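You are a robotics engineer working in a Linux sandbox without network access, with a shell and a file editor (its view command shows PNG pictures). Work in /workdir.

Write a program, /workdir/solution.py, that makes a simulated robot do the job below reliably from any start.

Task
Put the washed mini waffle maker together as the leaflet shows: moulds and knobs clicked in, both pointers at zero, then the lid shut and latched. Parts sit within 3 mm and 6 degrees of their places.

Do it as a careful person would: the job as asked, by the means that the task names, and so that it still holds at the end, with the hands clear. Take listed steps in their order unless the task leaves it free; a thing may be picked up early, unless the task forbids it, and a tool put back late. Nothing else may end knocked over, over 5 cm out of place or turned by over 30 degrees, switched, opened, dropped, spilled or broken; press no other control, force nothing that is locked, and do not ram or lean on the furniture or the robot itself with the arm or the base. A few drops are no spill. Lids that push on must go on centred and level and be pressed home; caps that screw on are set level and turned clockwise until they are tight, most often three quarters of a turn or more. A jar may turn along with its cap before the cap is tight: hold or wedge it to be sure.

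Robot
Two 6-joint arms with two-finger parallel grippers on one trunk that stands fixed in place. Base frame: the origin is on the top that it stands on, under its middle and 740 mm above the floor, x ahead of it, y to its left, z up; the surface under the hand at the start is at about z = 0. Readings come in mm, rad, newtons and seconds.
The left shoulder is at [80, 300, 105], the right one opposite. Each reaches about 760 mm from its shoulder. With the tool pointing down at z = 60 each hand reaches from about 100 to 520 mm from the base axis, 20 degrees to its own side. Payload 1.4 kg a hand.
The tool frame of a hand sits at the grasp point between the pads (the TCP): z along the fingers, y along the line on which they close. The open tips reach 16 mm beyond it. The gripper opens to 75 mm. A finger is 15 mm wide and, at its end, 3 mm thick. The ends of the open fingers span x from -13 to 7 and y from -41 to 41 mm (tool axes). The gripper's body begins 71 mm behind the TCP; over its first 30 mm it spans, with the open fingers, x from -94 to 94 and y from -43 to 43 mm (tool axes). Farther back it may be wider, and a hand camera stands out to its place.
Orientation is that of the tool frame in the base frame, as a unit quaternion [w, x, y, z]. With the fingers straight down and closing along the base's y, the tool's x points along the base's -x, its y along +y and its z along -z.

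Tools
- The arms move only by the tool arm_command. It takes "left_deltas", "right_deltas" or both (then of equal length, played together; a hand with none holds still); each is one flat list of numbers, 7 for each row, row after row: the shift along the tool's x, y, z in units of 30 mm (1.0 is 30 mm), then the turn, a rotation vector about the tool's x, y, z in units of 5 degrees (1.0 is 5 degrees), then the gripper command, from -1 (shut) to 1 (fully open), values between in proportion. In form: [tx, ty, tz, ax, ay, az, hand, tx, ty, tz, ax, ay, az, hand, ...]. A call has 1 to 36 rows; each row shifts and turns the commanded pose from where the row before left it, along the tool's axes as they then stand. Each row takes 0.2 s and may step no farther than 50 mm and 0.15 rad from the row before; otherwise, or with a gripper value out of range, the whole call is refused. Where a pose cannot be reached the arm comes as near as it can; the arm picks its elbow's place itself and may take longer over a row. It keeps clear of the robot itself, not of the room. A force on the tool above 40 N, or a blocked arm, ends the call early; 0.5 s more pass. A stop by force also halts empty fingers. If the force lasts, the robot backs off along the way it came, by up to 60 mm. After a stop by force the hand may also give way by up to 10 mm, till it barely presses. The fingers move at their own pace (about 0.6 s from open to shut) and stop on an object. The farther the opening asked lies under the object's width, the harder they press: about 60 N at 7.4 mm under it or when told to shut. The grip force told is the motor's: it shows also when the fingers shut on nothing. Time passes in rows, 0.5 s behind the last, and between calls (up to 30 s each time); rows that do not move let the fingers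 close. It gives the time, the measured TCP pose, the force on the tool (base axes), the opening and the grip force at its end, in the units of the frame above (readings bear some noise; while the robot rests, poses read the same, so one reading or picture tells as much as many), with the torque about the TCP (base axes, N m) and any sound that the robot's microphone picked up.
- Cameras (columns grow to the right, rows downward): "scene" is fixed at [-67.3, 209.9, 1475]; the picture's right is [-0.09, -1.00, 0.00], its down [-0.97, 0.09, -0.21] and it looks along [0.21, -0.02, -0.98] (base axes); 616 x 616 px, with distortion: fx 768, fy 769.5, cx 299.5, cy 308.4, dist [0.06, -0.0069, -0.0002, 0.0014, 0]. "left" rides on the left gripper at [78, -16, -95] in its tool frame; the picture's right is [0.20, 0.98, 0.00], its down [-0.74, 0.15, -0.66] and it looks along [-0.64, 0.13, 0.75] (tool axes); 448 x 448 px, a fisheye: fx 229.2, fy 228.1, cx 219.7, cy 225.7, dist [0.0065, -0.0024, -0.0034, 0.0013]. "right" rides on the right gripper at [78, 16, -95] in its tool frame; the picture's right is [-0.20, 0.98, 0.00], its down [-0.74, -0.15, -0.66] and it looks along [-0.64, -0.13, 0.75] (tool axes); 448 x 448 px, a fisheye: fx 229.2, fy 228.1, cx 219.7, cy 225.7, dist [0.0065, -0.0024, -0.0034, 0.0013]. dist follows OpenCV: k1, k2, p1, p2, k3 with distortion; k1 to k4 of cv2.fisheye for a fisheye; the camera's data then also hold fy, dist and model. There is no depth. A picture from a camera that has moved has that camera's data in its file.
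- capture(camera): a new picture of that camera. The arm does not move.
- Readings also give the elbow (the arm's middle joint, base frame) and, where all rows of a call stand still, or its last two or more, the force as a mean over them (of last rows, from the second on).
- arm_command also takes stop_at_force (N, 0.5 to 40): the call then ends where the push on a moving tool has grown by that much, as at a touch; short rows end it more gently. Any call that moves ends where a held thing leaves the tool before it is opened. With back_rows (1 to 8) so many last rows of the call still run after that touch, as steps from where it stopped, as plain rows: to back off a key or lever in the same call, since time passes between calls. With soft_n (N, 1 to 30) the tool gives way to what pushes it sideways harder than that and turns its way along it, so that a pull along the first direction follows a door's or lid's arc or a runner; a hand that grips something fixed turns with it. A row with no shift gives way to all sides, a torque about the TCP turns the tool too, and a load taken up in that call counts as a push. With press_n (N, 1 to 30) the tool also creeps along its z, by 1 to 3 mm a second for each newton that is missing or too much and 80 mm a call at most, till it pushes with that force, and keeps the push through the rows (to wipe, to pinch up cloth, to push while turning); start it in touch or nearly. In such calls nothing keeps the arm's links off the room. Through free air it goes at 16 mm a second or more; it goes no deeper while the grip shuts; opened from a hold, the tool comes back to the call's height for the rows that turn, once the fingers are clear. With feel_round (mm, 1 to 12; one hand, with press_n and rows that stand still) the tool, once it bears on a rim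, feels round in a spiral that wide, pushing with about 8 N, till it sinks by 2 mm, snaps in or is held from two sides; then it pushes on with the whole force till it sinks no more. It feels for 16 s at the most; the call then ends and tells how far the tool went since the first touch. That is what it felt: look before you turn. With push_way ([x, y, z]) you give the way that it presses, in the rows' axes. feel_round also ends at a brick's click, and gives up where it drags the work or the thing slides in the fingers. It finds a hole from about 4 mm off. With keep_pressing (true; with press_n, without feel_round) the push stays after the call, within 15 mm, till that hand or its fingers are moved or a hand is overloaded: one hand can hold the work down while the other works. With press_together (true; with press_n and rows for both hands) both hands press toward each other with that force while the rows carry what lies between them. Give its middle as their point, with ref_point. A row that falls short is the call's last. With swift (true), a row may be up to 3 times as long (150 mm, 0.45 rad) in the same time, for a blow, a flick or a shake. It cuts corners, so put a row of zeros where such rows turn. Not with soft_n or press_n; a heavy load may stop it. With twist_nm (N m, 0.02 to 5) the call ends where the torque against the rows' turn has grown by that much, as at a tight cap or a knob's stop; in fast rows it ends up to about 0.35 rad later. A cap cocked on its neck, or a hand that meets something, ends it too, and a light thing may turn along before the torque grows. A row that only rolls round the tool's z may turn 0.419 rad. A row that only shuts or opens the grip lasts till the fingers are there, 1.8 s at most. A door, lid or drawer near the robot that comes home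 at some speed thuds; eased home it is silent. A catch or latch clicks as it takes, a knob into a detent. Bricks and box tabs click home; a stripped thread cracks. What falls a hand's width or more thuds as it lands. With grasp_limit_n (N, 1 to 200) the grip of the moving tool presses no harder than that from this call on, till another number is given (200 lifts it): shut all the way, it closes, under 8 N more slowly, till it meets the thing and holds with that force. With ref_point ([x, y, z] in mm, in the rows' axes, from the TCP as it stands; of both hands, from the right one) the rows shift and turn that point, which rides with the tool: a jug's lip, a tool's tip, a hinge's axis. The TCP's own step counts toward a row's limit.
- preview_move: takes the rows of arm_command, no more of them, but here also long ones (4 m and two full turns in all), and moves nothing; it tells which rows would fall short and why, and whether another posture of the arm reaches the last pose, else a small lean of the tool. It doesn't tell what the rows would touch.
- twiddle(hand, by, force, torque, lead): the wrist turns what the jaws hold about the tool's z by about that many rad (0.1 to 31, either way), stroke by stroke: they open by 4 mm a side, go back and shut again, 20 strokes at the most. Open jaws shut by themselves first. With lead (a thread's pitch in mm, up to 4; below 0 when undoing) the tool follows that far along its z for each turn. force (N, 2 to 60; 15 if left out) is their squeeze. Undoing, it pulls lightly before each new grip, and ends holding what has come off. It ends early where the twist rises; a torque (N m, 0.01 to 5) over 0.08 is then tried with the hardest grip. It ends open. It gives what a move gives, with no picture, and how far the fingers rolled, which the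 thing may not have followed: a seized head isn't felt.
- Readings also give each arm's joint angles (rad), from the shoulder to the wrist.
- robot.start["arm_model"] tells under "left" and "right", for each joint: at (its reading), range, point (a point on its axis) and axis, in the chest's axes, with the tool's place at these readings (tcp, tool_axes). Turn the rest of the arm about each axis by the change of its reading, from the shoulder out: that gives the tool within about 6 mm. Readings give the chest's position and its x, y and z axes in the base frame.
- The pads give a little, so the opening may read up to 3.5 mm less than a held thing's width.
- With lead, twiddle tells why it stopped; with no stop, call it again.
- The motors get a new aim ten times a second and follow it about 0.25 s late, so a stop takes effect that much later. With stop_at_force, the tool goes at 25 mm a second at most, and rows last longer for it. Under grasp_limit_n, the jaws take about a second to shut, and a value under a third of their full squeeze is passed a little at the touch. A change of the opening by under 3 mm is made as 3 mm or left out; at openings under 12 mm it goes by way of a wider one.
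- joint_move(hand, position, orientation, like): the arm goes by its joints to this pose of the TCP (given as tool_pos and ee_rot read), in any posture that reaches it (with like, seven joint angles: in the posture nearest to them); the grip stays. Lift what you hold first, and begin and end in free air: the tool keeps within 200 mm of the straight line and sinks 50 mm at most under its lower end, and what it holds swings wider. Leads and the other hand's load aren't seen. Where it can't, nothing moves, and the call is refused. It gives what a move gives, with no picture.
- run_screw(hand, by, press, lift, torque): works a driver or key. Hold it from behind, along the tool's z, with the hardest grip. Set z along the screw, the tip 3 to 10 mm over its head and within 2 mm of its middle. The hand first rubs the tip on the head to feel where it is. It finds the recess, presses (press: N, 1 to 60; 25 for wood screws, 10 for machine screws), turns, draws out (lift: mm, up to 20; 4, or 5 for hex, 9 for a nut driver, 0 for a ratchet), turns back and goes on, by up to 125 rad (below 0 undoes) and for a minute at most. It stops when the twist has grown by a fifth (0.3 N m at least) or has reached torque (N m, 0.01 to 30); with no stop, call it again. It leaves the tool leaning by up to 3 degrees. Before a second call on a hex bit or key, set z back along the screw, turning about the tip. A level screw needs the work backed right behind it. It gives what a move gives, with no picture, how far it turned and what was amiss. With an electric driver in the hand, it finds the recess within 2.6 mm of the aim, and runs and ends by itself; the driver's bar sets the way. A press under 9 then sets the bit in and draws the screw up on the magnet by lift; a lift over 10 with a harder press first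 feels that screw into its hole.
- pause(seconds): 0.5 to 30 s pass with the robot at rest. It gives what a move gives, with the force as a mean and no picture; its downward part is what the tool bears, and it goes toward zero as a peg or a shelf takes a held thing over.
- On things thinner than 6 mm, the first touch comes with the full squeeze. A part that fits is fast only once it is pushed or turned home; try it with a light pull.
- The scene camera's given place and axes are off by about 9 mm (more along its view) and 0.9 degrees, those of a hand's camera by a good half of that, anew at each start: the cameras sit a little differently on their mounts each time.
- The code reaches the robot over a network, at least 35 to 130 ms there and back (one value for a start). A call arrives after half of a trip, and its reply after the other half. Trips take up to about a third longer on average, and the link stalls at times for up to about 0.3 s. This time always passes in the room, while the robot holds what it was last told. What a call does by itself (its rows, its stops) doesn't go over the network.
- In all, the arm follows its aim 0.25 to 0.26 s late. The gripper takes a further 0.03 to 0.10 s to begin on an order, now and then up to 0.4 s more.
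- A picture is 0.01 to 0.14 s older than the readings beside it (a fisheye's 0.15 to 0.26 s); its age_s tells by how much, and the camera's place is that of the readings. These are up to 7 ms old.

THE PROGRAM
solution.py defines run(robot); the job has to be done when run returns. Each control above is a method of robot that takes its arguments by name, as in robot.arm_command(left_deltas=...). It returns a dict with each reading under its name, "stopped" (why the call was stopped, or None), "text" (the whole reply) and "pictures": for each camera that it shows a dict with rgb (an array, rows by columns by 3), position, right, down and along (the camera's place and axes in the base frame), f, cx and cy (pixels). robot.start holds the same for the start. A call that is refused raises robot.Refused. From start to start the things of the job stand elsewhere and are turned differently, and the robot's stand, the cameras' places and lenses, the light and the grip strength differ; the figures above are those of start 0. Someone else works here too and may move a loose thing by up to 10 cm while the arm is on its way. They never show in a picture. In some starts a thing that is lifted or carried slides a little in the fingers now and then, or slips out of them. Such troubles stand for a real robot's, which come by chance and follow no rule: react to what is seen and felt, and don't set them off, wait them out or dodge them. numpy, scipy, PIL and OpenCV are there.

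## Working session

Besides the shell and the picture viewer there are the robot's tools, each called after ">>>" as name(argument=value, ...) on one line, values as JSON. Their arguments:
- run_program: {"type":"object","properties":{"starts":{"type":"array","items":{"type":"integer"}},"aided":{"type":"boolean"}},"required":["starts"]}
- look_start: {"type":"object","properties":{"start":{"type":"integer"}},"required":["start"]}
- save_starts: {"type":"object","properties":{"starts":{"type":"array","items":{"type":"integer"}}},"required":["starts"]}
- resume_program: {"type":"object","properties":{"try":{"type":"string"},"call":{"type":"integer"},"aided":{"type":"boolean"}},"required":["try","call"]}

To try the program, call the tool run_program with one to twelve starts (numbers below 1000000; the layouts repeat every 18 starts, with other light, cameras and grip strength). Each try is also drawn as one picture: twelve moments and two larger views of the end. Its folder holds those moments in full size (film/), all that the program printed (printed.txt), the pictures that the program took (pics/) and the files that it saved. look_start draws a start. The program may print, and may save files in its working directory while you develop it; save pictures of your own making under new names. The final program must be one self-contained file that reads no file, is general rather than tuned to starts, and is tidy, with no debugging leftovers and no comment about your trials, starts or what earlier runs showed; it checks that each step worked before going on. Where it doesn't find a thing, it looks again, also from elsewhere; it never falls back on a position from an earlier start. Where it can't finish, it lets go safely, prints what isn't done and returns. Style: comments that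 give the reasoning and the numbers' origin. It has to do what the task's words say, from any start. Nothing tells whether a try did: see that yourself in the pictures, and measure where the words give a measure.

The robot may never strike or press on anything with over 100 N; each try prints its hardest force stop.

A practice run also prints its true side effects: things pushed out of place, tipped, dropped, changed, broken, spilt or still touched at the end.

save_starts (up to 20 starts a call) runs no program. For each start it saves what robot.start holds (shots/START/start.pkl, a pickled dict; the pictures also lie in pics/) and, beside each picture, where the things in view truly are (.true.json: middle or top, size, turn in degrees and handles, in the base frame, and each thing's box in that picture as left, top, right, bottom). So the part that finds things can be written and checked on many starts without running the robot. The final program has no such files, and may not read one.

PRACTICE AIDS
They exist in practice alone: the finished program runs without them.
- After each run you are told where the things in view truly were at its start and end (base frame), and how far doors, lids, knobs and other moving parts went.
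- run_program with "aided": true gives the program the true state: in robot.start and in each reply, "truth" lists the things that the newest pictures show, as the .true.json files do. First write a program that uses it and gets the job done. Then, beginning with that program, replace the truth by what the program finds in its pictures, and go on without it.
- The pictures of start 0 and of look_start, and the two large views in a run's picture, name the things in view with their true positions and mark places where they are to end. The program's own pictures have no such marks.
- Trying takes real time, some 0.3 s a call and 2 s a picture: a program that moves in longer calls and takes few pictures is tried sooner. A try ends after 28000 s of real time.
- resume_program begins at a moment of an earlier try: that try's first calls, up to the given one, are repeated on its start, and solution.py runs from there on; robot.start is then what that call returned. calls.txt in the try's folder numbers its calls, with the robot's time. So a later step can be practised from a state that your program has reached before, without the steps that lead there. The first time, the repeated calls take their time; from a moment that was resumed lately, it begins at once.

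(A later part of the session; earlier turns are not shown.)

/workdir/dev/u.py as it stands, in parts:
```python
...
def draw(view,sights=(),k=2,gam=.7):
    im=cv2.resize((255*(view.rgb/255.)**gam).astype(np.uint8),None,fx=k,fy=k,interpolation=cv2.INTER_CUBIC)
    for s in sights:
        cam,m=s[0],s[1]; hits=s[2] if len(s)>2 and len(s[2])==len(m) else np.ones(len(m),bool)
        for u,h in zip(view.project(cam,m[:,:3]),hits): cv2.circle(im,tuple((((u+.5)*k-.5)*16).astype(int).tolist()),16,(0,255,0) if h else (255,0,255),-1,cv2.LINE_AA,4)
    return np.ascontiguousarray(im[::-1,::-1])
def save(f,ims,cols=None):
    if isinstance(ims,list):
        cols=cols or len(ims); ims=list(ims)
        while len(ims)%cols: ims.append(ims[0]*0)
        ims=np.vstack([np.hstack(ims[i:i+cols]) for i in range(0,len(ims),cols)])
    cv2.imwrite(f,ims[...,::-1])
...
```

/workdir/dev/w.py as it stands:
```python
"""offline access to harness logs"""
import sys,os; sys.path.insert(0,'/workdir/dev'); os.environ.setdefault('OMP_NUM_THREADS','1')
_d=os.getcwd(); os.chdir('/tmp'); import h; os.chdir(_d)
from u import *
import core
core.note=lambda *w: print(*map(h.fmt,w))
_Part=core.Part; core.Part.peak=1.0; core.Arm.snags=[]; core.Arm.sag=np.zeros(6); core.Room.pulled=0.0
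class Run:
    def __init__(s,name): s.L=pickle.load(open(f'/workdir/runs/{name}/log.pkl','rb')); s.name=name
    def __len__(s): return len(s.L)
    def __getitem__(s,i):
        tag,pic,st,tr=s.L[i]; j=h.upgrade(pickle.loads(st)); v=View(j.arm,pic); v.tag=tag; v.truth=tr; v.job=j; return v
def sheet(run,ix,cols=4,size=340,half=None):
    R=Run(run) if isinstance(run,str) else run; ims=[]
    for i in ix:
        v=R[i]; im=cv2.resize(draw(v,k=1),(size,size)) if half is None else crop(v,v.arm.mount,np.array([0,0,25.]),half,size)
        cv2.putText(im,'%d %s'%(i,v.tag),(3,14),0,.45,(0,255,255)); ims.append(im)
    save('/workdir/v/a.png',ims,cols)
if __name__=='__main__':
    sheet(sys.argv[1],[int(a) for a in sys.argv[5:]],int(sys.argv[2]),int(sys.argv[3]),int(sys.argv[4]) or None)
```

>>> run_program(starts=[137,138,139,140,141,142,143,144,145,146,147,148])

```text
start 137: the program ran to its end; ended at 1390 s after 574 calls; force stops 1, the hardest at 40 N; side effects: none; picture: runs/049_start137/film.png
truly, at the start (base frame, mm): mini waffle maker middle [388.0, 477.0, 28.0], turned -92.0 degrees; drip trough middle [202.0, 415.0, 8.0], turned -98.0 degrees; drip trough middle [261.0, 221.0, 8.0], turned -92.0 degrees; corner cup middle [139.0, 417.0, 8.0], turned -118.0 degrees; corner cup middle [175.0, 299.0, 8.0], turned -110.0 degrees; corner cup middle [373.0, 187.0, 8.0], turned -101.0 degrees; corner cup middle [446.0, 165.0, 8.0], turned -111.0 degrees; mini mould middle [208.0, 92.0, 7.0], turned -82.0 degrees; mini mould middle [196.0, 14.0, 7.0], turned -97.0 degrees; mini mould middle [337.0, 77.0, 7.0], turned -99.0 degrees; mini mould middle [333.0, 4.0, 7.0], turned -90.0 degrees; mini mould middle [432.0, 83.0, 7.0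], turned -88.0 degrees; mini mould middle [423.0, 7.0, 7.0], turned -91.0 degrees; mini mould middle [625.0, 100.0, 7.0], turned -101.0 degrees; mini mould middle [537.0, 71.0, 7.0], turned -124.0 degrees; heat knob middle [215.0, 184.0, 9.0], turned -100.0 degrees
truly, at the end (base frame, mm): mini waffle maker middle [388.0, 477.0, 28.0], turned -93.0 degrees; drip trough middle [329.0, 488.0, 44.0], turned -93.0 degrees; drip trough middle [496.0, 481.0, 44.0], turned -93.0 degrees; corner cup middle [290.0, 430.0, 44.0], turned -82.0 degrees; corner cup middle [326.0, 431.0, 44.0], turned -69.0 degrees; corner cup middle [331.0, 546.0, 44.0], turned -106.0 degrees; mini mould middle [379.0, 521.0, 43.0], turned -2.0 degrees; mini mould middle [449.0, 518.0, 43.0], turned -2.0 degrees; mini mould middle [446.0, 448.0, 43.0], turned -92.0 degrees; mini mould middle [376.0, 451.0, 43.0], turned -3.0 degrees; mini mould middle [441.0, 334.0, 43.0], turned -92.0 degrees; mini mould middle [438.0, 264.0, 43.0], turned -92.0 degrees; mini mould middle [368.0, 267.0, 43.0], turned -92.0 degrees; mini mould middle [371.0, 337.0, 43.0], turned -92.0 degrees; heat knob middle [215.0, 184.0, 9.0], turned -100.0 degrees; timer knob middle [275.0, 141.0, 9.0], turned -102.0 degrees
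Trying again: the arm was stopped: stopped in row 20 (left hand): the held thing left the tool; the commanded pose is now the measured one
Stopped: a corner cup could not be put into its seat
undone ['corner cup (1) not seated', 'heat knob (1) not seated', 'timer knob (1) not seated', 'lid not shut', 'lid not latched']
real 1733 cpu 258 pics 143

start 138: the program ran to its end; ended at 1372 s after 705 calls; force stops 1, the hardest at 40 N; side effects: none; picture: runs/049_start138/film.png
truly, at the start (base frame, mm): mini waffle maker middle [367.0, 491.0, 28.0], turned -77.0 degrees; drip trough middle [267.0, 327.0, 8.0], turned -90.0 degrees; drip trough middle [157.0, 322.0, 8.0], turned -104.0 degrees; corner cup middle [138.0, 447.0, 8.0], turned -83.0 degrees; corner cup middle [205.0, 229.0, 8.0], turned -109.0 degrees; corner cup middle [358.0, 196.0, 8.0], turned -115.0 degrees; corner cup middle [467.0, 193.0, 8.0], turned -111.0 degrees; mini mould middle [128.0, 160.0, 7.0], turned -66.0 degrees; mini mould middle [188.0, 54.0, 7.0], turned -79.0 degrees; mini mould middle [304.0, 86.0, 7.0], turned -105.0 degrees; mini mould middle [344.0, -1.0, 7.0], turned -93.0 degrees; mini mould middle [411.0, 97.0, 7.0], turned -101.0 degrees; mini mould middle [416.0, 17.0, 7.0], turned -89.0 degrees; mini mould middle [489.0, 90.0, 7.0], turned -97.0 degrees; mini mould middle [602.0, 18.0, 7.0], turned -81.0 degrees; heat knob middle [211.0, 156.0, 9.0], turned -96.0 degrees
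truly, at the end (base frame, mm): mini waffle maker middle [383.0, 460.0, 28.0], turned -94.0 degrees; drip trough middle [324.0, 473.0, 44.0], turned -94.0 degrees; heat knob middle [282.0, 523.0, 46.0], turned -96.0 degrees; timer knob middle [275.0, 430.0, 46.0], turned -95.0 degrees; big waffle middle [358.0, -410.0, 19.0], turned -90.0 degrees; raspberry middle [403.0, -170.0, 14.0], turned 63.0 degrees; raspberry middle [353.0, -170.0, 14.0], turned -78.0 degrees; breakfast plate middle [358.0, -410.0, 8.0], turned -90.0 degrees; blueberry middle [453.0, -170.0, 12.0], turned 94.0 degrees; raspberry middle [303.0, -170.0, 14.0], turned 141.0 degrees; blueberry middle [403.0, -121.0, 12.0], turned 0.0 degrees; raspberry middle [353.0, -121.0, 14.0], turned -31.0 degrees; fruit dish middle [378.0, -121.0, 6.0], turned -90.0 degrees; blueberry middle [453.0, -121.0, 12.0], turned 141.0 degrees; raspberry middle [253.0, -170.0, 14.0], turned 0.0 degrees; raspberry middle [303.0, -121.0, 14.0], turned -172.0 degrees
truly, parts that move: waffle maker lid turns from 0 (shut) to 180 (open) degrees: 180 at the start, -0 to 180 on the way, -0 at the end; lid latch turns from 0 (shut) to 90 (open) degrees: 90 at the start, -0 to 90 on the way, -0 at the end
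Trying again: the fingers closed to 0.0 mm on the drip trough
undone []
real 1740 cpu 111 pics 120

start 139: the program ran to its end; ended at 904 s after 344 calls; force stops 0; side effects: none; picture: runs/049_start139/film.png
truly, at the start (base frame, mm): mini waffle maker middle [396.0, 391.0, 28.0], turned -88.0 degrees; drip trough middle [180.0, 344.0, 8.0], turned -113.0 degrees; drip trough middle [284.0, 183.0, 8.0], turned -72.0 degrees; corner cup middle [184.0, 229.0, 8.0], turned -86.0 degrees; corner cup middle [253.0, 261.0, 8.0], turned -89.0 degrees; corner cup middle [307.0, 100.0, 8.0], turned -89.0 degrees; corner cup middle [392.0, 91.0, 8.0], turned -59.0 degrees; mini mould middle [153.0, 27.0, 7.0], turned -110.0 degrees; mini mould middle [258.0, -86.0, 7.0], turned -86.0 degrees; mini mould middle [324.0, -7.0, 7.0], turned -93.0 degrees; mini mould middle [343.0, -85.0, 7.0], turned -83.0 degrees; mini mould middle [429.0, -16.0, 7.0], turned -93.0 degrees; mini mould middle [419.0, -96.0, 7.0], turned -91.0 degrees; mini mould middle [592.0, -29.0, 7.0], turned -126.0 degrees; mini mould middle [495.0, -90.0, 7.0], turned -85.0 degrees; heat knob middle [220.0, 62.0, 9.0], turned -88.0 degrees
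truly, at the end (base frame, mm): mini waffle maker middle [396.0, 391.0, 28.0], turned -88.0 degrees; drip trough middle [180.0, 344.0, 8.0], turned -113.0 degrees; corner cup middle [253.0, 261.0, 8.0], turned -89.0 degrees; corner cup middle [307.0, 100.0, 8.0], turned -89.0 degrees; corner cup middle [392.0, 91.0, 8.0], turned -59.0 degrees; mini mould middle [453.0, 437.0, 43.0], turned 3.0 degrees; mini mould middle [383.0, 434.0, 43.0], turned 3.0 degrees; mini mould middle [456.0, 367.0, 43.0], turned 2.0 degrees; mini mould middle [386.0, 364.0, 43.0], turned 3.0 degrees; mini mould middle [461.0, 253.0, 43.0], turned -87.0 degrees; mini mould middle [464.0, 183.0, 43.0], turned 3.0 degrees; mini mould middle [592.0, -29.0, 7.0], turned -126.0 degrees; mini mould middle [391.0, 250.0, 43.0], turned -87.0 degrees; heat knob middle [220.0, 62.0, 9.0], turned -88.0 degrees; timer knob middle [239.0, 114.0, 9.0], turned -96.0 degrees; raspberry middle [403.0, -270.0, 14.0], turned 63.0 degrees
Stopped: a mould could not be put into its seat
undone ['mould (1) not seated', 'drip trough (2) not seated', 'corner cup (4) not seated', 'heat knob (1) not seated', 'timer knob (1) not seated', 'lid not shut', 'lid not latched']
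real 1193 cpu 176 pics 87

start 140: the program ran to its end; ended at 995 s after 385 calls; force stops 1, the hardest at 40 N; side effects: none; picture: runs/049_start140/film.png
truly, at the start (base frame, mm): mini waffle maker middle [391.0, 471.0, 28.0], turned -90.0 degrees; drip trough middle [167.0, 386.0, 8.0], turned -78.0 degrees; drip trough middle [263.0, 252.0, 8.0], turned -81.0 degrees; corner cup middle [221.0, 405.0, 8.0], turned -70.0 degrees; corner cup middle [201.0, 315.0, 8.0], turned -119.0 degrees; corner cup middle [332.0, 154.0, 8.0], turned -80.0 degrees; corner cup middle [534.0, 141.0, 8.0], turned -106.0 degrees; mini mould middle [142.0, 183.0, 7.0], turned -77.0 degrees; mini mould middle [144.0, 80.0, 7.0], turned -105.0 degrees; mini mould middle [278.0, 80.0, 7.0], turned -91.0 degrees; mini mould middle [305.0, 9.0, 7.0], turned -88.0 degrees; mini mould middle [423.0, 116.0, 7.0], turned -82.0 degrees; mini mould middle [421.0, 0.0, 7.0], turned -94.0 degrees; mini mould middle [633.0, 125.0, 7.0], turned -84.0 degrees; mini mould middle [539.0, 4.0, 7.0], turned -85.0 degrees; heat knob middle [227.0, 178.0, 9.0], turned -55.0 degrees
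truly, at the end (base frame, mm): mini waffle maker middle [391.0, 471.0, 28.0], turned -90.0 degrees; drip trough middle [167.0, 386.0, 8.0], turned -78.0 degrees; drip trough middle [263.0, 252.0, 8.0], turned -81.0 degrees; corner cup middle [221.0, 405.0, 8.0], turned -70.0 degrees; corner cup middle [201.0, 315.0, 8.0], turned -119.0 degrees; corner cup middle [329.0, 158.0, 8.0], turned -70.0 degrees; corner cup middle [534.0, 141.0, 8.0], turned -106.0 degrees; mini mould middle [450.0, 330.0, 43.0], turned -90.0 degrees; mini mould middle [450.0, 444.0, 43.0], turned 0.0 degrees; mini mould middle [292.0, 178.0, 7.0], turned -27.0 degrees; mini mould middle [450.0, 514.0, 43.0], turned 0.0 degrees; mini mould middle [380.0, 514.0, 43.0], turned -90.0 degrees; mini mould middle [380.0, 444.0, 43.0], turned -90.0 degrees; mini mould middle [380.0, 330.0, 43.0], turned -90.0 degrees; mini mould middle [450.0, 260.0, 43.0], turned -90.0 degrees; heat knob middle [227.0, 178.0, 9.0], turned -55.0 degrees
Trying again: the arm was stopped: stopped in row 14 (left hand): the held thing left the tool; the commanded pose is now the measured one
Trying again: the arm was stopped: stopped in row 6 (left hand): the held thing left the tool; the commanded pose is now the measured one
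Stopped: a mould could not be put into its seat
undone ['mould (1) not seated', 'drip trough (2) not seated', 'corner cup (4) not seated', 'heat knob (1) not seated', 'timer knob (1) not seated', 'lid not shut', 'lid not latched']
real 1333 cpu 195 pics 99

start 141: the program ran to its end; ended at 1752 s after 864 calls; force stops 0; side effects: none; picture: runs/049_start141/film.png
truly, at the start (base frame, mm): mini waffle maker middle [352.0, 510.0, 28.0], turned -84.0 degrees; drip trough middle [168.0, 452.0, 8.0], turned -83.0 degrees; drip trough middle [263.0, 247.0, 8.0], turned -92.0 degrees; corner cup middle [175.0, 386.0, 8.0], turned -84.0 degrees; corner cup middle [326.0, 122.0, 8.0], turned -110.0 degrees; corner cup middle [473.0, 158.0, 8.0], turned -74.0 degrees; mini mould middle [156.0, 132.0, 7.0], turned -91.0 degrees; mini mould middle [216.0, 8.0, 7.0], turned -55.0 degrees; mini mould middle [400.0, 195.0, 7.0], turned -110.0 degrees; mini mould middle [315.0, 41.0, 7.0], turned -99.0 degrees; mini mould middle [421.0, 90.0, 7.0], turned -96.0 degrees; mini mould middle [409.0, 3.0, 7.0], turned -81.0 degrees; mini mould middle [509.0, 79.0, 7.0], turned -85.0 degrees; mini mould middle [612.0, 3.0, 7.0], turned -119.0 degrees; heat knob middle [154.0, 250.0, 9.0], turned -119.0 degrees; timer knob middle [251.0, 146.0, 9.0], turned -119.0 degrees
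truly, at the end (base frame, mm): mini waffle maker middle [361.0, 472.0, 28.0], turned -92.0 degrees; drip trough middle [301.0, 483.0, 44.0], turned -92.0 degrees; heat knob middle [257.0, 532.0, 46.0], turned -91.0 degrees; timer knob middle [253.0, 438.0, 46.0], turned -92.0 degrees; big waffle middle [358.0, -410.0, 19.0], turned -90.0 degrees; raspberry middle [403.0, -170.0, 14.0], turned 63.0 degrees; raspberry middle [353.0, -170.0, 14.0], turned -78.0 degrees; breakfast plate middle [358.0, -410.0, 8.0], turned -90.0 degrees; blueberry middle [453.0, -170.0, 12.0], turned 94.0 degrees; raspberry middle [303.0, -170.0, 14.0], turned 141.0 degrees; blueberry middle [403.0, -121.0, 12.0], turned 0.0 degrees; raspberry middle [353.0, -121.0, 14.0], turned -31.0 degrees; fruit dish middle [378.0, -121.0, 6.0], turned -90.0 degrees; blueberry middle [453.0, -121.0, 12.0], turned 141.0 degrees; raspberry middle [253.0, -170.0, 14.0], turned 0.0 degrees; raspberry middle [303.0, -121.0, 14.0], turned -172.0 degrees
truly, parts that move: waffle maker lid turns from 0 (shut) to 180 (open) degrees: 180 at the start, -0 to 180 on the way, -0 at the end
Trying again: the arm was stopped: stopped in row 7 (left hand): the held thing left the tool; the commanded pose is now the measured one
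Trying again: the fingers closed to 4.5 mm on the maker, not to 26
undone []
real 2175 cpu 193 pics 156

start 142: the program ran to its end; ended at 1333 s after 691 calls; force stops 1, the hardest at 40 N; side effects: none; picture: runs/049_start142/film.png
truly, at the start (base frame, mm): mini waffle maker middle [391.0, 408.0, 28.0], turned -92.0 degrees; drip trough middle [213.0, 355.0, 8.0], turned -102.0 degrees; drip trough middle [265.0, 199.0, 8.0], turned -92.0 degrees; corner cup middle [304.0, 124.0, 8.0], turned -94.0 degrees; corner cup middle [237.0, 135.0, 8.0], turned -88.0 degrees; corner cup middle [323.0, 60.0, 8.0], turned -95.0 degrees; corner cup middle [521.0, 79.0, 8.0], turned -86.0 degrees; mini mould middle [135.0, 34.0, 7.0], turned -72.0 degrees; mini mould middle [225.0, -7.0, 7.0], turned -89.0 degrees; mini mould middle [339.0, -16.0, 7.0], turned -81.0 degrees; mini mould middle [337.0, -101.0, 7.0], turned -91.0 degrees; mini mould middle [431.0, -14.0, 7.0], turned -85.0 degrees; mini mould middle [412.0, -99.0, 7.0], turned -79.0 degrees; mini mould middle [403.0, 70.0, 7.0], turned -58.0 degrees; mini mould middle [562.0, -50.0, 7.0], turned -104.0 degrees; heat knob middle [117.0, 176.0, 9.0], turned -118.0 degrees
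truly, at the end (base frame, mm): mini waffle maker middle [390.0, 382.0, 28.0], turned -93.0 degrees; drip trough middle [331.0, 393.0, 44.0], turned -93.0 degrees; heat knob middle [287.0, 442.0, 46.0], turned -93.0 degrees; timer knob middle [282.0, 348.0, 46.0], turned -92.0 degrees; raspberry middle [403.0, -270.0, 14.0], turned 63.0 degrees; raspberry middle [353.0, -270.0, 14.0], turned -78.0 degrees; blueberry middle [453.0, -270.0, 12.0], turned 94.0 degrees; blueberry middle [403.0, -221.0, 12.0], turned 0.0 degrees; raspberry middle [353.0, -221.0, 14.0], turned -31.0 degrees; fruit dish middle [378.0, -221.0, 6.0], turned -90.0 degrees; blueberry middle [453.0, -221.0, 12.0], turned 141.0 degrees; raspberry middle [303.0, -270.0, 14.0], turned 141.0 degrees; raspberry middle [303.0, -221.0, 14.0], turned -172.0 degrees; blueberry middle [403.0, -172.0, 12.0], turned 47.0 degrees; butter ball middle [503.0, -221.0, 13.0], turned 0.0 degrees; raspberry middle [353.0, -172.0, 14.0], turned 16.0 degrees
truly, parts that move: waffle maker lid turns from 0 (shut) to 180 (open) degrees: 180 at the start, -0 to 180 on the way, -0 at the end; lid latch turns from 0 (shut) to 90 (open) degrees: 90 at the start, 0 to 90 on the way, 0 at the end
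Trying again: the mould is not seen under the hand
undone []
real 1817 cpu 107 pics 112

start 143: the program ran to its end; ended at 2133 s after 1035 calls; force stops 0; side effects: none; picture: runs/049_start143/film.png
truly, at the start (base frame, mm): mini waffle maker middle [381.0, 409.0, 28.0], turned -85.0 degrees; drip trough middle [275.0, 254.0, 8.0], turned -87.0 degrees; drip trough middle [270.0, 133.0, 8.0], turned -96.0 degrees; corner cup middle [183.0, 214.0, 8.0], turned -122.0 degrees; corner cup middle [175.0, 96.0, 8.0], turned -98.0 degrees; corner cup middle [440.0, 93.0, 8.0], turned -122.0 degrees; corner cup middle [365.0, 115.0, 8.0], turned -100.0 degrees; mini mould middle [182.0, -14.0, 7.0], turned -79.0 degrees; mini mould middle [170.0, -112.0, 7.0], turned -68.0 degrees; mini mould middle [341.0, -16.0, 7.0], turned -102.0 degrees; mini mould middle [333.0, -96.0, 7.0], turned -90.0 degrees; mini mould middle [421.0, 15.0, 7.0], turned -93.0 degrees; mini mould middle [414.0, -95.0, 7.0], turned -83.0 degrees; mini mould middle [546.0, -13.0, 7.0], turned -85.0 degrees; mini mould middle [642.0, -68.0, 7.0], turned -112.0 degrees; heat knob middle [224.0, 55.0, 9.0], turned -111.0 degrees
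truly, at the end (base frame, mm): mini waffle maker middle [389.0, 380.0, 28.0], turned -91.0 degrees; drip trough middle [330.0, 390.0, 44.0], turned -91.0 degrees; heat knob middle [284.0, 438.0, 46.0], turned -91.0 degrees; timer knob middle [283.0, 344.0, 46.0], turned -89.0 degrees; raspberry middle [403.0, -270.0, 14.0], turned 63.0 degrees; raspberry middle [353.0, -270.0, 14.0], turned -78.0 degrees; blueberry middle [453.0, -270.0, 12.0], turned 94.0 degrees; blueberry middle [403.0, -221.0, 12.0], turned 0.0 degrees; raspberry middle [353.0, -221.0, 14.0], turned -31.0 degrees; fruit dish middle [378.0, -221.0, 6.0], turned -90.0 degrees; blueberry middle [453.0, -221.0, 12.0], turned 141.0 degrees; raspberry middle [303.0, -270.0, 14.0], turned 141.0 degrees; raspberry middle [303.0, -221.0, 14.0], turned -172.0 degrees; blueberry middle [403.0, -172.0, 12.0], turned 47.0 degrees; butter ball middle [503.0, -221.0, 13.0], turned 0.0 degrees; raspberry middle [353.0, -172.0, 14.0], turned 16.0 degrees
truly, parts that move: waffle maker lid turns from 0 (shut) to 180 (open) degrees: 180 at the start, 27.9 to 180 on the way, 27.9 at the end; lid latch turns from 0 (shut) to 90 (open) degrees: 90 at the start, -0 to 90 on the way, -0 at the end
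Trying again: the arm was stopped: stopped in row 3 (left hand): the held thing left the tool; the commanded pose is now the measured one
undone []
real 2654 cpu 280 pics 201

start 144: the program ran to its end; ended at 1385 s after 713 calls; force stops 0; side effects: none; picture: runs/049_start144/film.png
truly, at the start (base frame, mm): mini waffle maker middle [382.0, 513.0, 28.0], turned -92.0 degrees; drip trough middle [260.0, 326.0, 8.0], turned -91.0 degrees; drip trough middle [153.0, 271.0, 8.0], turned -58.0 degrees; corner cup middle [180.0, 443.0, 8.0], turned -62.0 degrees; corner cup middle [256.0, 239.0, 8.0], turned -72.0 degrees; corner cup middle [358.0, 185.0, 8.0], turned -87.0 degrees; corner cup middle [485.0, 183.0, 8.0], turned -100.0 degrees; mini mould middle [132.0, 112.0, 7.0], turned -80.0 degrees; mini mould middle [239.0, 34.0, 7.0], turned -120.0 degrees; mini mould middle [416.0, 185.0, 7.0], turned -95.0 degrees; mini mould middle [339.0, 13.0, 7.0], turned -100.0 degrees; mini mould middle [380.0, 90.0, 7.0], turned -81.0 degrees; mini mould middle [418.0, 4.0, 7.0], turned -90.0 degrees; mini mould middle [532.0, 89.0, 7.0], turned -96.0 degrees; mini mould middle [520.0, 10.0, 7.0], turned -98.0 degrees; heat knob middle [312.0, 207.0, 9.0], turned -92.0 degrees
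truly, at the end (base frame, mm): mini waffle maker middle [382.0, 481.0, 28.0], turned -92.0 degrees; drip trough middle [323.0, 492.0, 44.0], turned -93.0 degrees; heat knob middle [278.0, 540.0, 46.0], turned -91.0 degrees; timer knob middle [275.0, 446.0, 46.0], turned -92.0 degrees; raspberry middle [403.0, -170.0, 14.0], turned 63.0 degrees; big waffle middle [358.0, -410.0, 19.0], turned -90.0 degrees; raspberry middle [353.0, -170.0, 14.0], turned -78.0 degrees; breakfast plate middle [358.0, -410.0, 8.0], turned -90.0 degrees; blueberry middle [453.0, -170.0, 12.0], turned 94.0 degrees; raspberry middle [303.0, -170.0, 14.0], turned 141.0 degrees; blueberry middle [403.0, -121.0, 12.0], turned 0.0 degrees; raspberry middle [353.0, -121.0, 14.0], turned -31.0 degrees; fruit dish middle [378.0, -121.0, 6.0], turned -90.0 degrees; blueberry middle [453.0, -121.0, 12.0], turned 141.0 degrees; raspberry middle [253.0, -170.0, 14.0], turned 0.0 degrees; raspberry middle [303.0, -121.0, 14.0], turned -172.0 degrees
truly, parts that move: waffle maker lid turns from 0 (shut) to 180 (open) degrees: 180 at the start, -0 to 180 on the way, -0 at the end
Trying again: the fingers met something over the mould
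undone []
real 1764 cpu 97 pics 114

start 145: the program ran to its end; ended at 1527 s after 772 calls; force stops 0; side effects: none; picture: runs/049_start145/film.png
truly, at the start (base frame, mm): mini waffle maker middle [385.0, 391.0, 28.0], turned -82.0 degrees; drip trough middle [183.0, 321.0, 8.0], turned -114.0 degrees; drip trough middle [144.0, 179.0, 8.0], turned -58.0 degrees; corner cup middle [246.0, 198.0, 8.0], turned -52.0 degrees; corner cup middle [215.0, 124.0, 8.0], turned -80.0 degrees; corner cup middle [330.0, 63.0, 8.0], turned -72.0 degrees; corner cup middle [481.0, 59.0, 8.0], turned -103.0 degrees; mini mould middle [157.0, -10.0, 7.0], turned -73.0 degrees; mini mould middle [254.0, -66.0, 7.0], turned -101.0 degrees; mini mould middle [338.0, -6.0, 7.0], turned -92.0 degrees; mini mould middle [343.0, -83.0, 7.0], turned -83.0 degrees; mini mould middle [420.0, 85.0, 7.0], turned -85.0 degrees; mini mould middle [431.0, -62.0, 7.0], turned -97.0 degrees; mini mould middle [527.0, -16.0, 7.0], turned -94.0 degrees; mini mould middle [591.0, -110.0, 7.0], turned -110.0 degrees; heat knob middle [166.0, 90.0, 9.0], turned -110.0 degrees
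truly, at the end (base frame, mm): mini waffle maker middle [396.0, 371.0, 28.0], turned -93.0 degrees; drip trough middle [337.0, 382.0, 44.0], turned 87.0 degrees; heat knob middle [293.0, 432.0, 46.0], turned -94.0 degrees; timer knob middle [288.0, 338.0, 46.0], turned -92.0 degrees; raspberry middle [403.0, -270.0, 14.0], turned 63.0 degrees; raspberry middle [353.0, -270.0, 14.0], turned -78.0 degrees; blueberry middle [453.0, -270.0, 12.0], turned 94.0 degrees; blueberry middle [403.0, -221.0, 12.0], turned 0.0 degrees; raspberry middle [353.0, -221.0, 14.0], turned -31.0 degrees; fruit dish middle [378.0, -221.0, 6.0], turned -90.0 degrees; blueberry middle [453.0, -221.0, 12.0], turned 141.0 degrees; raspberry middle [303.0, -270.0, 14.0], turned 141.0 degrees; raspberry middle [303.0, -221.0, 14.0], turned -172.0 degrees; blueberry middle [403.0, -172.0, 12.0], turned 47.0 degrees; butter ball middle [503.0, -221.0, 13.0], turned 0.0 degrees; raspberry middle [353.0, -172.0, 14.0], turned 16.0 degrees
undone []
real 2034 cpu 124 pics 128

start 146: the program ran to its end; ended at 1756 s after 901 calls; force stops 0; side effects: none; picture: runs/049_start146/film.png
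truly, at the start (base frame, mm): mini waffle maker middle [359.0, 398.0, 28.0], turned -81.0 degrees; drip trough middle [169.0, 285.0, 8.0], turned -91.0 degrees; drip trough middle [275.0, 162.0, 8.0], turned -74.0 degrees; corner cup middle [206.0, 182.0, 8.0], turned -66.0 degrees; corner cup middle [123.0, 168.0, 8.0], turned -78.0 degrees; corner cup middle [330.0, 85.0, 8.0], turned -94.0 degrees; corner cup middle [491.0, 65.0, 8.0], turned -102.0 degrees; mini mould middle [140.0, 70.0, 7.0], turned -105.0 degrees; mini mould middle [136.0, -92.0, 7.0], turned -105.0 degrees; mini mould middle [334.0, -15.0, 7.0], turned -93.0 degrees; mini mould middle [249.0, -17.0, 7.0], turned -78.0 degrees; mini mould middle [422.0, 87.0, 7.0], turned -64.0 degrees; mini mould middle [384.0, -99.0, 7.0], turned -103.0 degrees; mini mould middle [567.0, 3.0, 7.0], turned -105.0 degrees; mini mould middle [464.0, -44.0, 7.0], turned -94.0 degrees; heat knob middle [230.0, 94.0, 9.0], turned -95.0 degrees
truly, at the end (base frame, mm): mini waffle maker middle [370.0, 373.0, 28.0], turned -92.0 degrees; drip trough middle [310.0, 384.0, 44.0], turned 89.0 degrees; heat knob middle [266.0, 432.0, 46.0], turned -91.0 degrees; timer knob middle [263.0, 338.0, 46.0], turned -89.0 degrees; raspberry middle [403.0, -270.0, 14.0], turned 63.0 degrees; raspberry middle [353.0, -270.0, 14.0], turned -78.0 degrees; blueberry middle [453.0, -270.0, 12.0], turned 94.0 degrees; blueberry middle [403.0, -221.0, 12.0], turned 0.0 degrees; raspberry middle [353.0, -221.0, 14.0], turned -31.0 degrees; fruit dish middle [378.0, -221.0, 6.0], turned -90.0 degrees; blueberry middle [453.0, -221.0, 12.0], turned 141.0 degrees; raspberry middle [303.0, -270.0, 14.0], turned 141.0 degrees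; raspberry middle [303.0, -221.0, 14.0], turned -172.0 degrees; blueberry middle [403.0, -172.0, 12.0], turned 47.0 degrees; butter ball middle [503.0, -221.0, 13.0], turned 0.0 degrees; raspberry middle [353.0, -172.0, 14.0], turned 16.0 degrees
Trying again: the arm was stopped: stopped in row 6 (left hand): the held thing left the tool; the commanded pose is now the measured one
Trying again: the drip trough is not seen under the hand
undone []
real 2179 cpu 132 pics 148

start 147: the program ran to its end; ended at 1423 s after 735 calls; force stops 0; side effects: none; picture: runs/049_start147/film.png
truly, at the start (base frame, mm): mini waffle maker middle [389.0, 508.0, 28.0], turned -93.0 degrees; drip trough middle [265.0, 339.0, 8.0], turned -80.0 degrees; drip trough middle [163.0, 243.0, 8.0], turned -107.0 degrees; corner cup middle [174.0, 451.0, 8.0], turned -64.0 degrees; corner cup middle [223.0, 263.0, 8.0], turned -51.0 degrees; corner cup middle [260.0, 204.0, 8.0], turned -85.0 degrees; corner cup middle [383.0, 216.0, 8.0], turned -79.0 degrees; mini mould middle [145.0, 125.0, 7.0], turned -98.0 degrees; mini mould middle [223.0, 61.0, 7.0], turned -93.0 degrees; mini mould middle [325.0, 80.0, 7.0], turned -91.0 degrees; mini mould middle [334.0, 1.0, 7.0], turned -90.0 degrees; mini mould middle [402.0, 94.0, 7.0], turned -81.0 degrees; mini mould middle [410.0, 2.0, 7.0], turned -93.0 degrees; mini mould middle [501.0, 81.0, 7.0], turned -78.0 degrees; mini mould middle [606.0, 11.0, 7.0], turned -73.0 degrees; heat knob middle [331.0, 168.0, 9.0], turned -61.0 degrees
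truly, at the end (base frame, mm): mini waffle maker middle [389.0, 472.0, 28.0], turned -94.0 degrees; drip trough middle [331.0, 485.0, 44.0], turned -94.0 degrees; corner cup middle [326.0, 427.0, 44.0], turned -10.0 degrees; heat knob middle [287.0, 535.0, 46.0], turned -93.0 degrees; timer knob middle [281.0, 441.0, 46.0], turned -93.0 degrees; big waffle middle [358.0, -410.0, 19.0], turned -90.0 degrees; raspberry middle [403.0, -170.0, 14.0], turned 63.0 degrees; raspberry middle [353.0, -170.0, 14.0], turned -78.0 degrees; breakfast plate middle [358.0, -410.0, 8.0], turned -90.0 degrees; blueberry middle [453.0, -170.0, 12.0], turned 94.0 degrees; raspberry middle [303.0, -170.0, 14.0], turned 141.0 degrees; blueberry middle [403.0, -121.0, 12.0], turned 0.0 degrees; raspberry middle [353.0, -121.0, 14.0], turned -31.0 degrees; fruit dish middle [378.0, -121.0, 6.0], turned -90.0 degrees; blueberry middle [453.0, -121.0, 12.0], turned 141.0 degrees; raspberry middle [253.0, -170.0, 14.0], turned 0.0 degrees
truly, parts that move: waffle maker lid turns from 0 (shut) to 180 (open) degrees: 180 at the start, -0 to 180 on the way, -0 at the end; lid latch turns from 0 (shut) to 90 (open) degrees: -0 at the start, -0 to -0 on the way, -0 at the end
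undone []
real 1866 cpu 118 pics 116

start 148: the program ran to its end; ended at 1865 s after 949 calls; force stops 0; side effects: none; picture: runs/049_start148/film.png
truly, at the start (base frame, mm): mini waffle maker middle [390.0, 415.0, 28.0], turned -87.0 degrees; drip trough middle [274.0, 220.0, 8.0], turned -91.0 degrees; drip trough middle [281.0, 134.0, 8.0], turned -98.0 degrees; corner cup middle [202.0, 230.0, 8.0], turned -65.0 degrees; corner cup middle [225.0, 130.0, 8.0], turned -58.0 degrees; corner cup middle [442.0, 109.0, 8.0], turned -97.0 degrees; corner cup middle [411.0, 35.0, 8.0], turned -91.0 degrees; mini mould middle [166.0, 36.0, 7.0], turned -93.0 degrees; mini mould middle [155.0, -100.0, 7.0], turned -117.0 degrees; mini mould middle [258.0, -9.0, 7.0], turned -70.0 degrees; mini mould middle [272.0, -102.0, 7.0], turned -91.0 degrees; mini mould middle [430.0, -26.0, 7.0], turned -88.0 degrees; mini mould middle [408.0, -99.0, 7.0], turned -84.0 degrees; mini mould middle [553.0, -19.0, 7.0], turned -93.0 degrees; mini mould middle [518.0, -97.0, 7.0], turned -102.0 degrees; heat knob middle [356.0, 1.0, 9.0], turned -66.0 degrees
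truly, at the end (base frame, mm): mini waffle maker middle [396.0, 383.0, 28.0], turned -92.0 degrees; drip trough middle [337.0, 393.0, 44.0], turned -92.0 degrees; heat knob middle [292.0, 442.0, 46.0], turned -92.0 degrees; timer knob middle [288.0, 348.0, 46.0], turned -93.0 degrees; raspberry middle [403.0, -270.0, 14.0], turned 63.0 degrees; raspberry middle [353.0, -270.0, 14.0], turned -78.0 degrees; blueberry middle [453.0, -270.0, 12.0], turned 94.0 degrees; blueberry middle [403.0, -221.0, 12.0], turned 0.0 degrees; raspberry middle [353.0, -221.0, 14.0], turned -31.0 degrees; fruit dish middle [378.0, -221.0, 6.0], turned -90.0 degrees; blueberry middle [453.0, -221.0, 12.0], turned 141.0 degrees; raspberry middle [303.0, -270.0, 14.0], turned 141.0 degrees; raspberry middle [303.0, -221.0, 14.0], turned -172.0 degrees; blueberry middle [403.0, -172.0, 12.0], turned 47.0 degrees; butter ball middle [503.0, -221.0, 13.0], turned 0.0 degrees; raspberry middle [353.0, -172.0, 14.0], turned 16.0 degrees
truly, parts that move: waffle maker lid turns from 0 (shut) to 180 (open) degrees: 180 at the start, -0 to 180 on the way, -0 at the end; lid latch turns from 0 (shut) to 90 (open) degrees: 90 at the start, 90 to 90 on the way, 90 at the end
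undone []
real 2260 cpu 178 pics 162
```

```bash
cd /workdir; grep -v "   maker\|  held\|creep" runs/049_start143/notes.txt | awk '/  lid /{n++; if(n%3)next} {print}' | tail -62 | cut -c1-130
```

```text
907 p192   pull 7.38 [-0.  -1.1 -0.6] [-7.5  8.9 -0.7]
908 p192   pull 6.85 [-0.2 -1.6 -0.7] [-7.   9.4 -0.2]
909 p192   pull 6.61 [ 0.  -1.9 -0.8] [-7.6  9.9  0.5]
910 p192   pull 10.04 [-0.4 -2.7 -1.1] [-10.2  10.3  -0.3]
911 p192   pull 9.74 [-0.6 -3.  -1.2] [-7.7 11.9  0.9]
912 p192   pull 9.28 [-0.7 -3.5 -1.3] [-6.  13.2  1.6]
923 p194 straddle [-0.1  1.4 -1.2  0.1 -0.2 -0.1]
924 p194 pinch 41.90
925 p194   pull 4.23 [-0.1  0.  -0.1] [-6.2  6.7 -0.5]
926 p194   pull 7.47 [-0.4 -0.9 -0.7] [-7.2  7.3  0. ]
927 p194   pull 6.84 [-0.6 -1.6 -0.7] [-7.7  9.  -0.5]
928 p194   pull 6.38 [-0.5 -2.  -1.1] [-8.8  9.4  0. ]
929 p194   pull 10.00 [-0.7 -2.6 -1.4] [-8.9 11.1 -0.4]
930 p194   pull 9.60 [-1.2 -3.1 -1.9] [-9.5 13.2 -0.2]
931 p194   pull 9.33 [-1.4 -3.3 -1.9] [-8.  13.1  0.4]
942 p196 straddle [-0.4  1.1 -1.5  0.3 -0.3 -0.1]
943 p196 pinch 42.00
943 p196 lid to [175.  36.   0.] -28.00 36.00 22.00
946 p196   lid 7.35 9.92 (-1.81 0.14) [ 2.2 -0.9 -8.8] 42.00
949 p196   lid 3.31 29.16 (-1.61 0.27) [ 4.2 -0.7 -9.6] 42.00
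952 p196   lid 1.63 48.50 (-0.42 -0.66) [ 2.2 -2.3 -7.4] 43.00
955 p196   lid 3.51 65.49 (2.58 -1.53) [ 2.2 -1.8 -7. ] 46.80
958 p196   lid 5.71 82.68 (3.09 -2.01) [ 1.3 -1.9 -5.7] 48.20
961 p196   lid 3.01 101.97 (2.57 -1.56) [-2.3 -3.7 -5.8] 49.20
964 p196   lid 1.77 120.35 (0.62 -1.22) [-6.4 -2.9 -3.2] 50.60
967 p196   lid 1.28 138.39 (0.13 -0.47) [-4.5 -0.3 -2.2] 50.40
970 p196   STOP stopped in row 3 (left hand): the held thing left the tool; the commanded pose is now the measured one
970 p196   SOUND ['heard: thud']
970 p196   TEXT arm_command stopped in row 3 (left hand): the held thing left the tool; the commanded pose is now the measured one
970 p196 TROUBLE the arm was stopped: stopped in row 3 (left hand): the held thing left the tool; the commanded pose is now the me
974 p197   knobs 0.86 63 [ 0.5  0.8 -0.2 -0.  -0.  -0.2]
974 p197 flap (0 25)
977 p198   knobs 0.82 67 [ 1.3  0.3 -0.8  0.  -0.1  0.1]
980 p198 straddle [ 1.6 -1.8 -0.2  0.1  0.2 -0. ]
981 p198 pinch 29.80
982 p198   flap 4.72 a -2.19 r 1.35 [ 1.2 -0.3 -7.4] 29.80
983 p198   flap 4.10 a -0.77 r 1.27 [ 1.4  1.  -8.7] 29.90
984 p198   flap 3.11 a 1.48 r 1.06 [ 1.5  1.7 -7.8] 29.90
985 p198   flap 4.41 a 6.31 r 1.04 [  0.6   2.6 -11.4] 30.00
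986 p198   flap 2.73 a 10.36 r 1.08 [  1.2   0.9 -10.6] 29.90
987 p198   flap 2.37 a 19.38 r 1.23 [-2.1  2.1 -9.8] 29.90
988 p198   flap 1.73 a 31.30 r 1.68 [-3.9  0.8 -9.3] 29.90
989 p198   flap 3.49 a 32.66 r 1.49 [ -4.4   1.8 -10.2] 29.80
990 p198   flap 5.29 a 36.02 r 1.45 [-5.5  1.7 -9.8] 29.90
991 p198   flap 4.29 a 38.16 r 1.48 [-5.7  1.1 -9.9] 29.80
992 p198   flap 3.75 a 39.30 r 1.50 [-6.4  0.7 -8. ] 29.80
993 p198   flap 5.24 a 43.43 r 1.51 [-6.4  0.4 -9.1] 29.80
994 p198   flap 4.65 a 44.40 r 1.40 [-7.4  0.5 -9.5] 29.80
995 p198   flap 4.14 a 45.41 r 1.40 [-7.   1.6 -7.5] 29.80
1004 p199   knobs 0.82 42 [-0.8 -0.8 -0.8  0.  -0.1 -0.1]
1014 p199   lean [-119.5    0.2   76.9] 11.89 [-8.  -1.2  1. ]
1015 p199   lean [-118.7    0.3   76.9] 11.74 [-10.6   0.9   1.6]
1016 p199   lean [-118.4    0.5   76.8] 11.66 [-11.2   1.2   3.8]
1017 p199   lean [-117.6    0.7   76.6] 11.66 [-12.2   1.5   4.5]
1018 p199   lean [-117.1    0.9   76.5] 11.73 [-12.    3.8   6.7]
1019 p199   lean [-115.1    0.    75.8] 11.99 [-10.8   3.4   9.1]
1020 p199   lean [-114.8    0.    75.5] 11.99 [-11.1   2.7   8.5]
1021 p199   lean [-114.1   -0.3   74. ] 11.92 [-11.4   2.8   8.8]
1022 p199   SOUND ['heard: click']
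1022 p199   lean [-113.9   -0.3   73.9] 12.00 [-12.2   4.2   8.9]
1023 p199   lean [-113.6    0.3   74.1] 12.08 [-10.5   5.   11. ]
1030 p199 STATE closed t 2117.60
```

```bash
cd /workdir/dev; python - <<'E'
from w import *
ims=[]
for s in (141,143,144,145,146,147,148,138):
    R=Run('049_start%d'%s); v=R[len(R)-1]; im=cv2.resize(draw(v,k=1),(340,340)); cv2.putText(im,'%d %s'%(s,v.tag),(3,14),0,.45,(0,255,255)); ims.append(im)
save('/workdir/v/a.png',ims,4)
E
```

```text
(no output)
```

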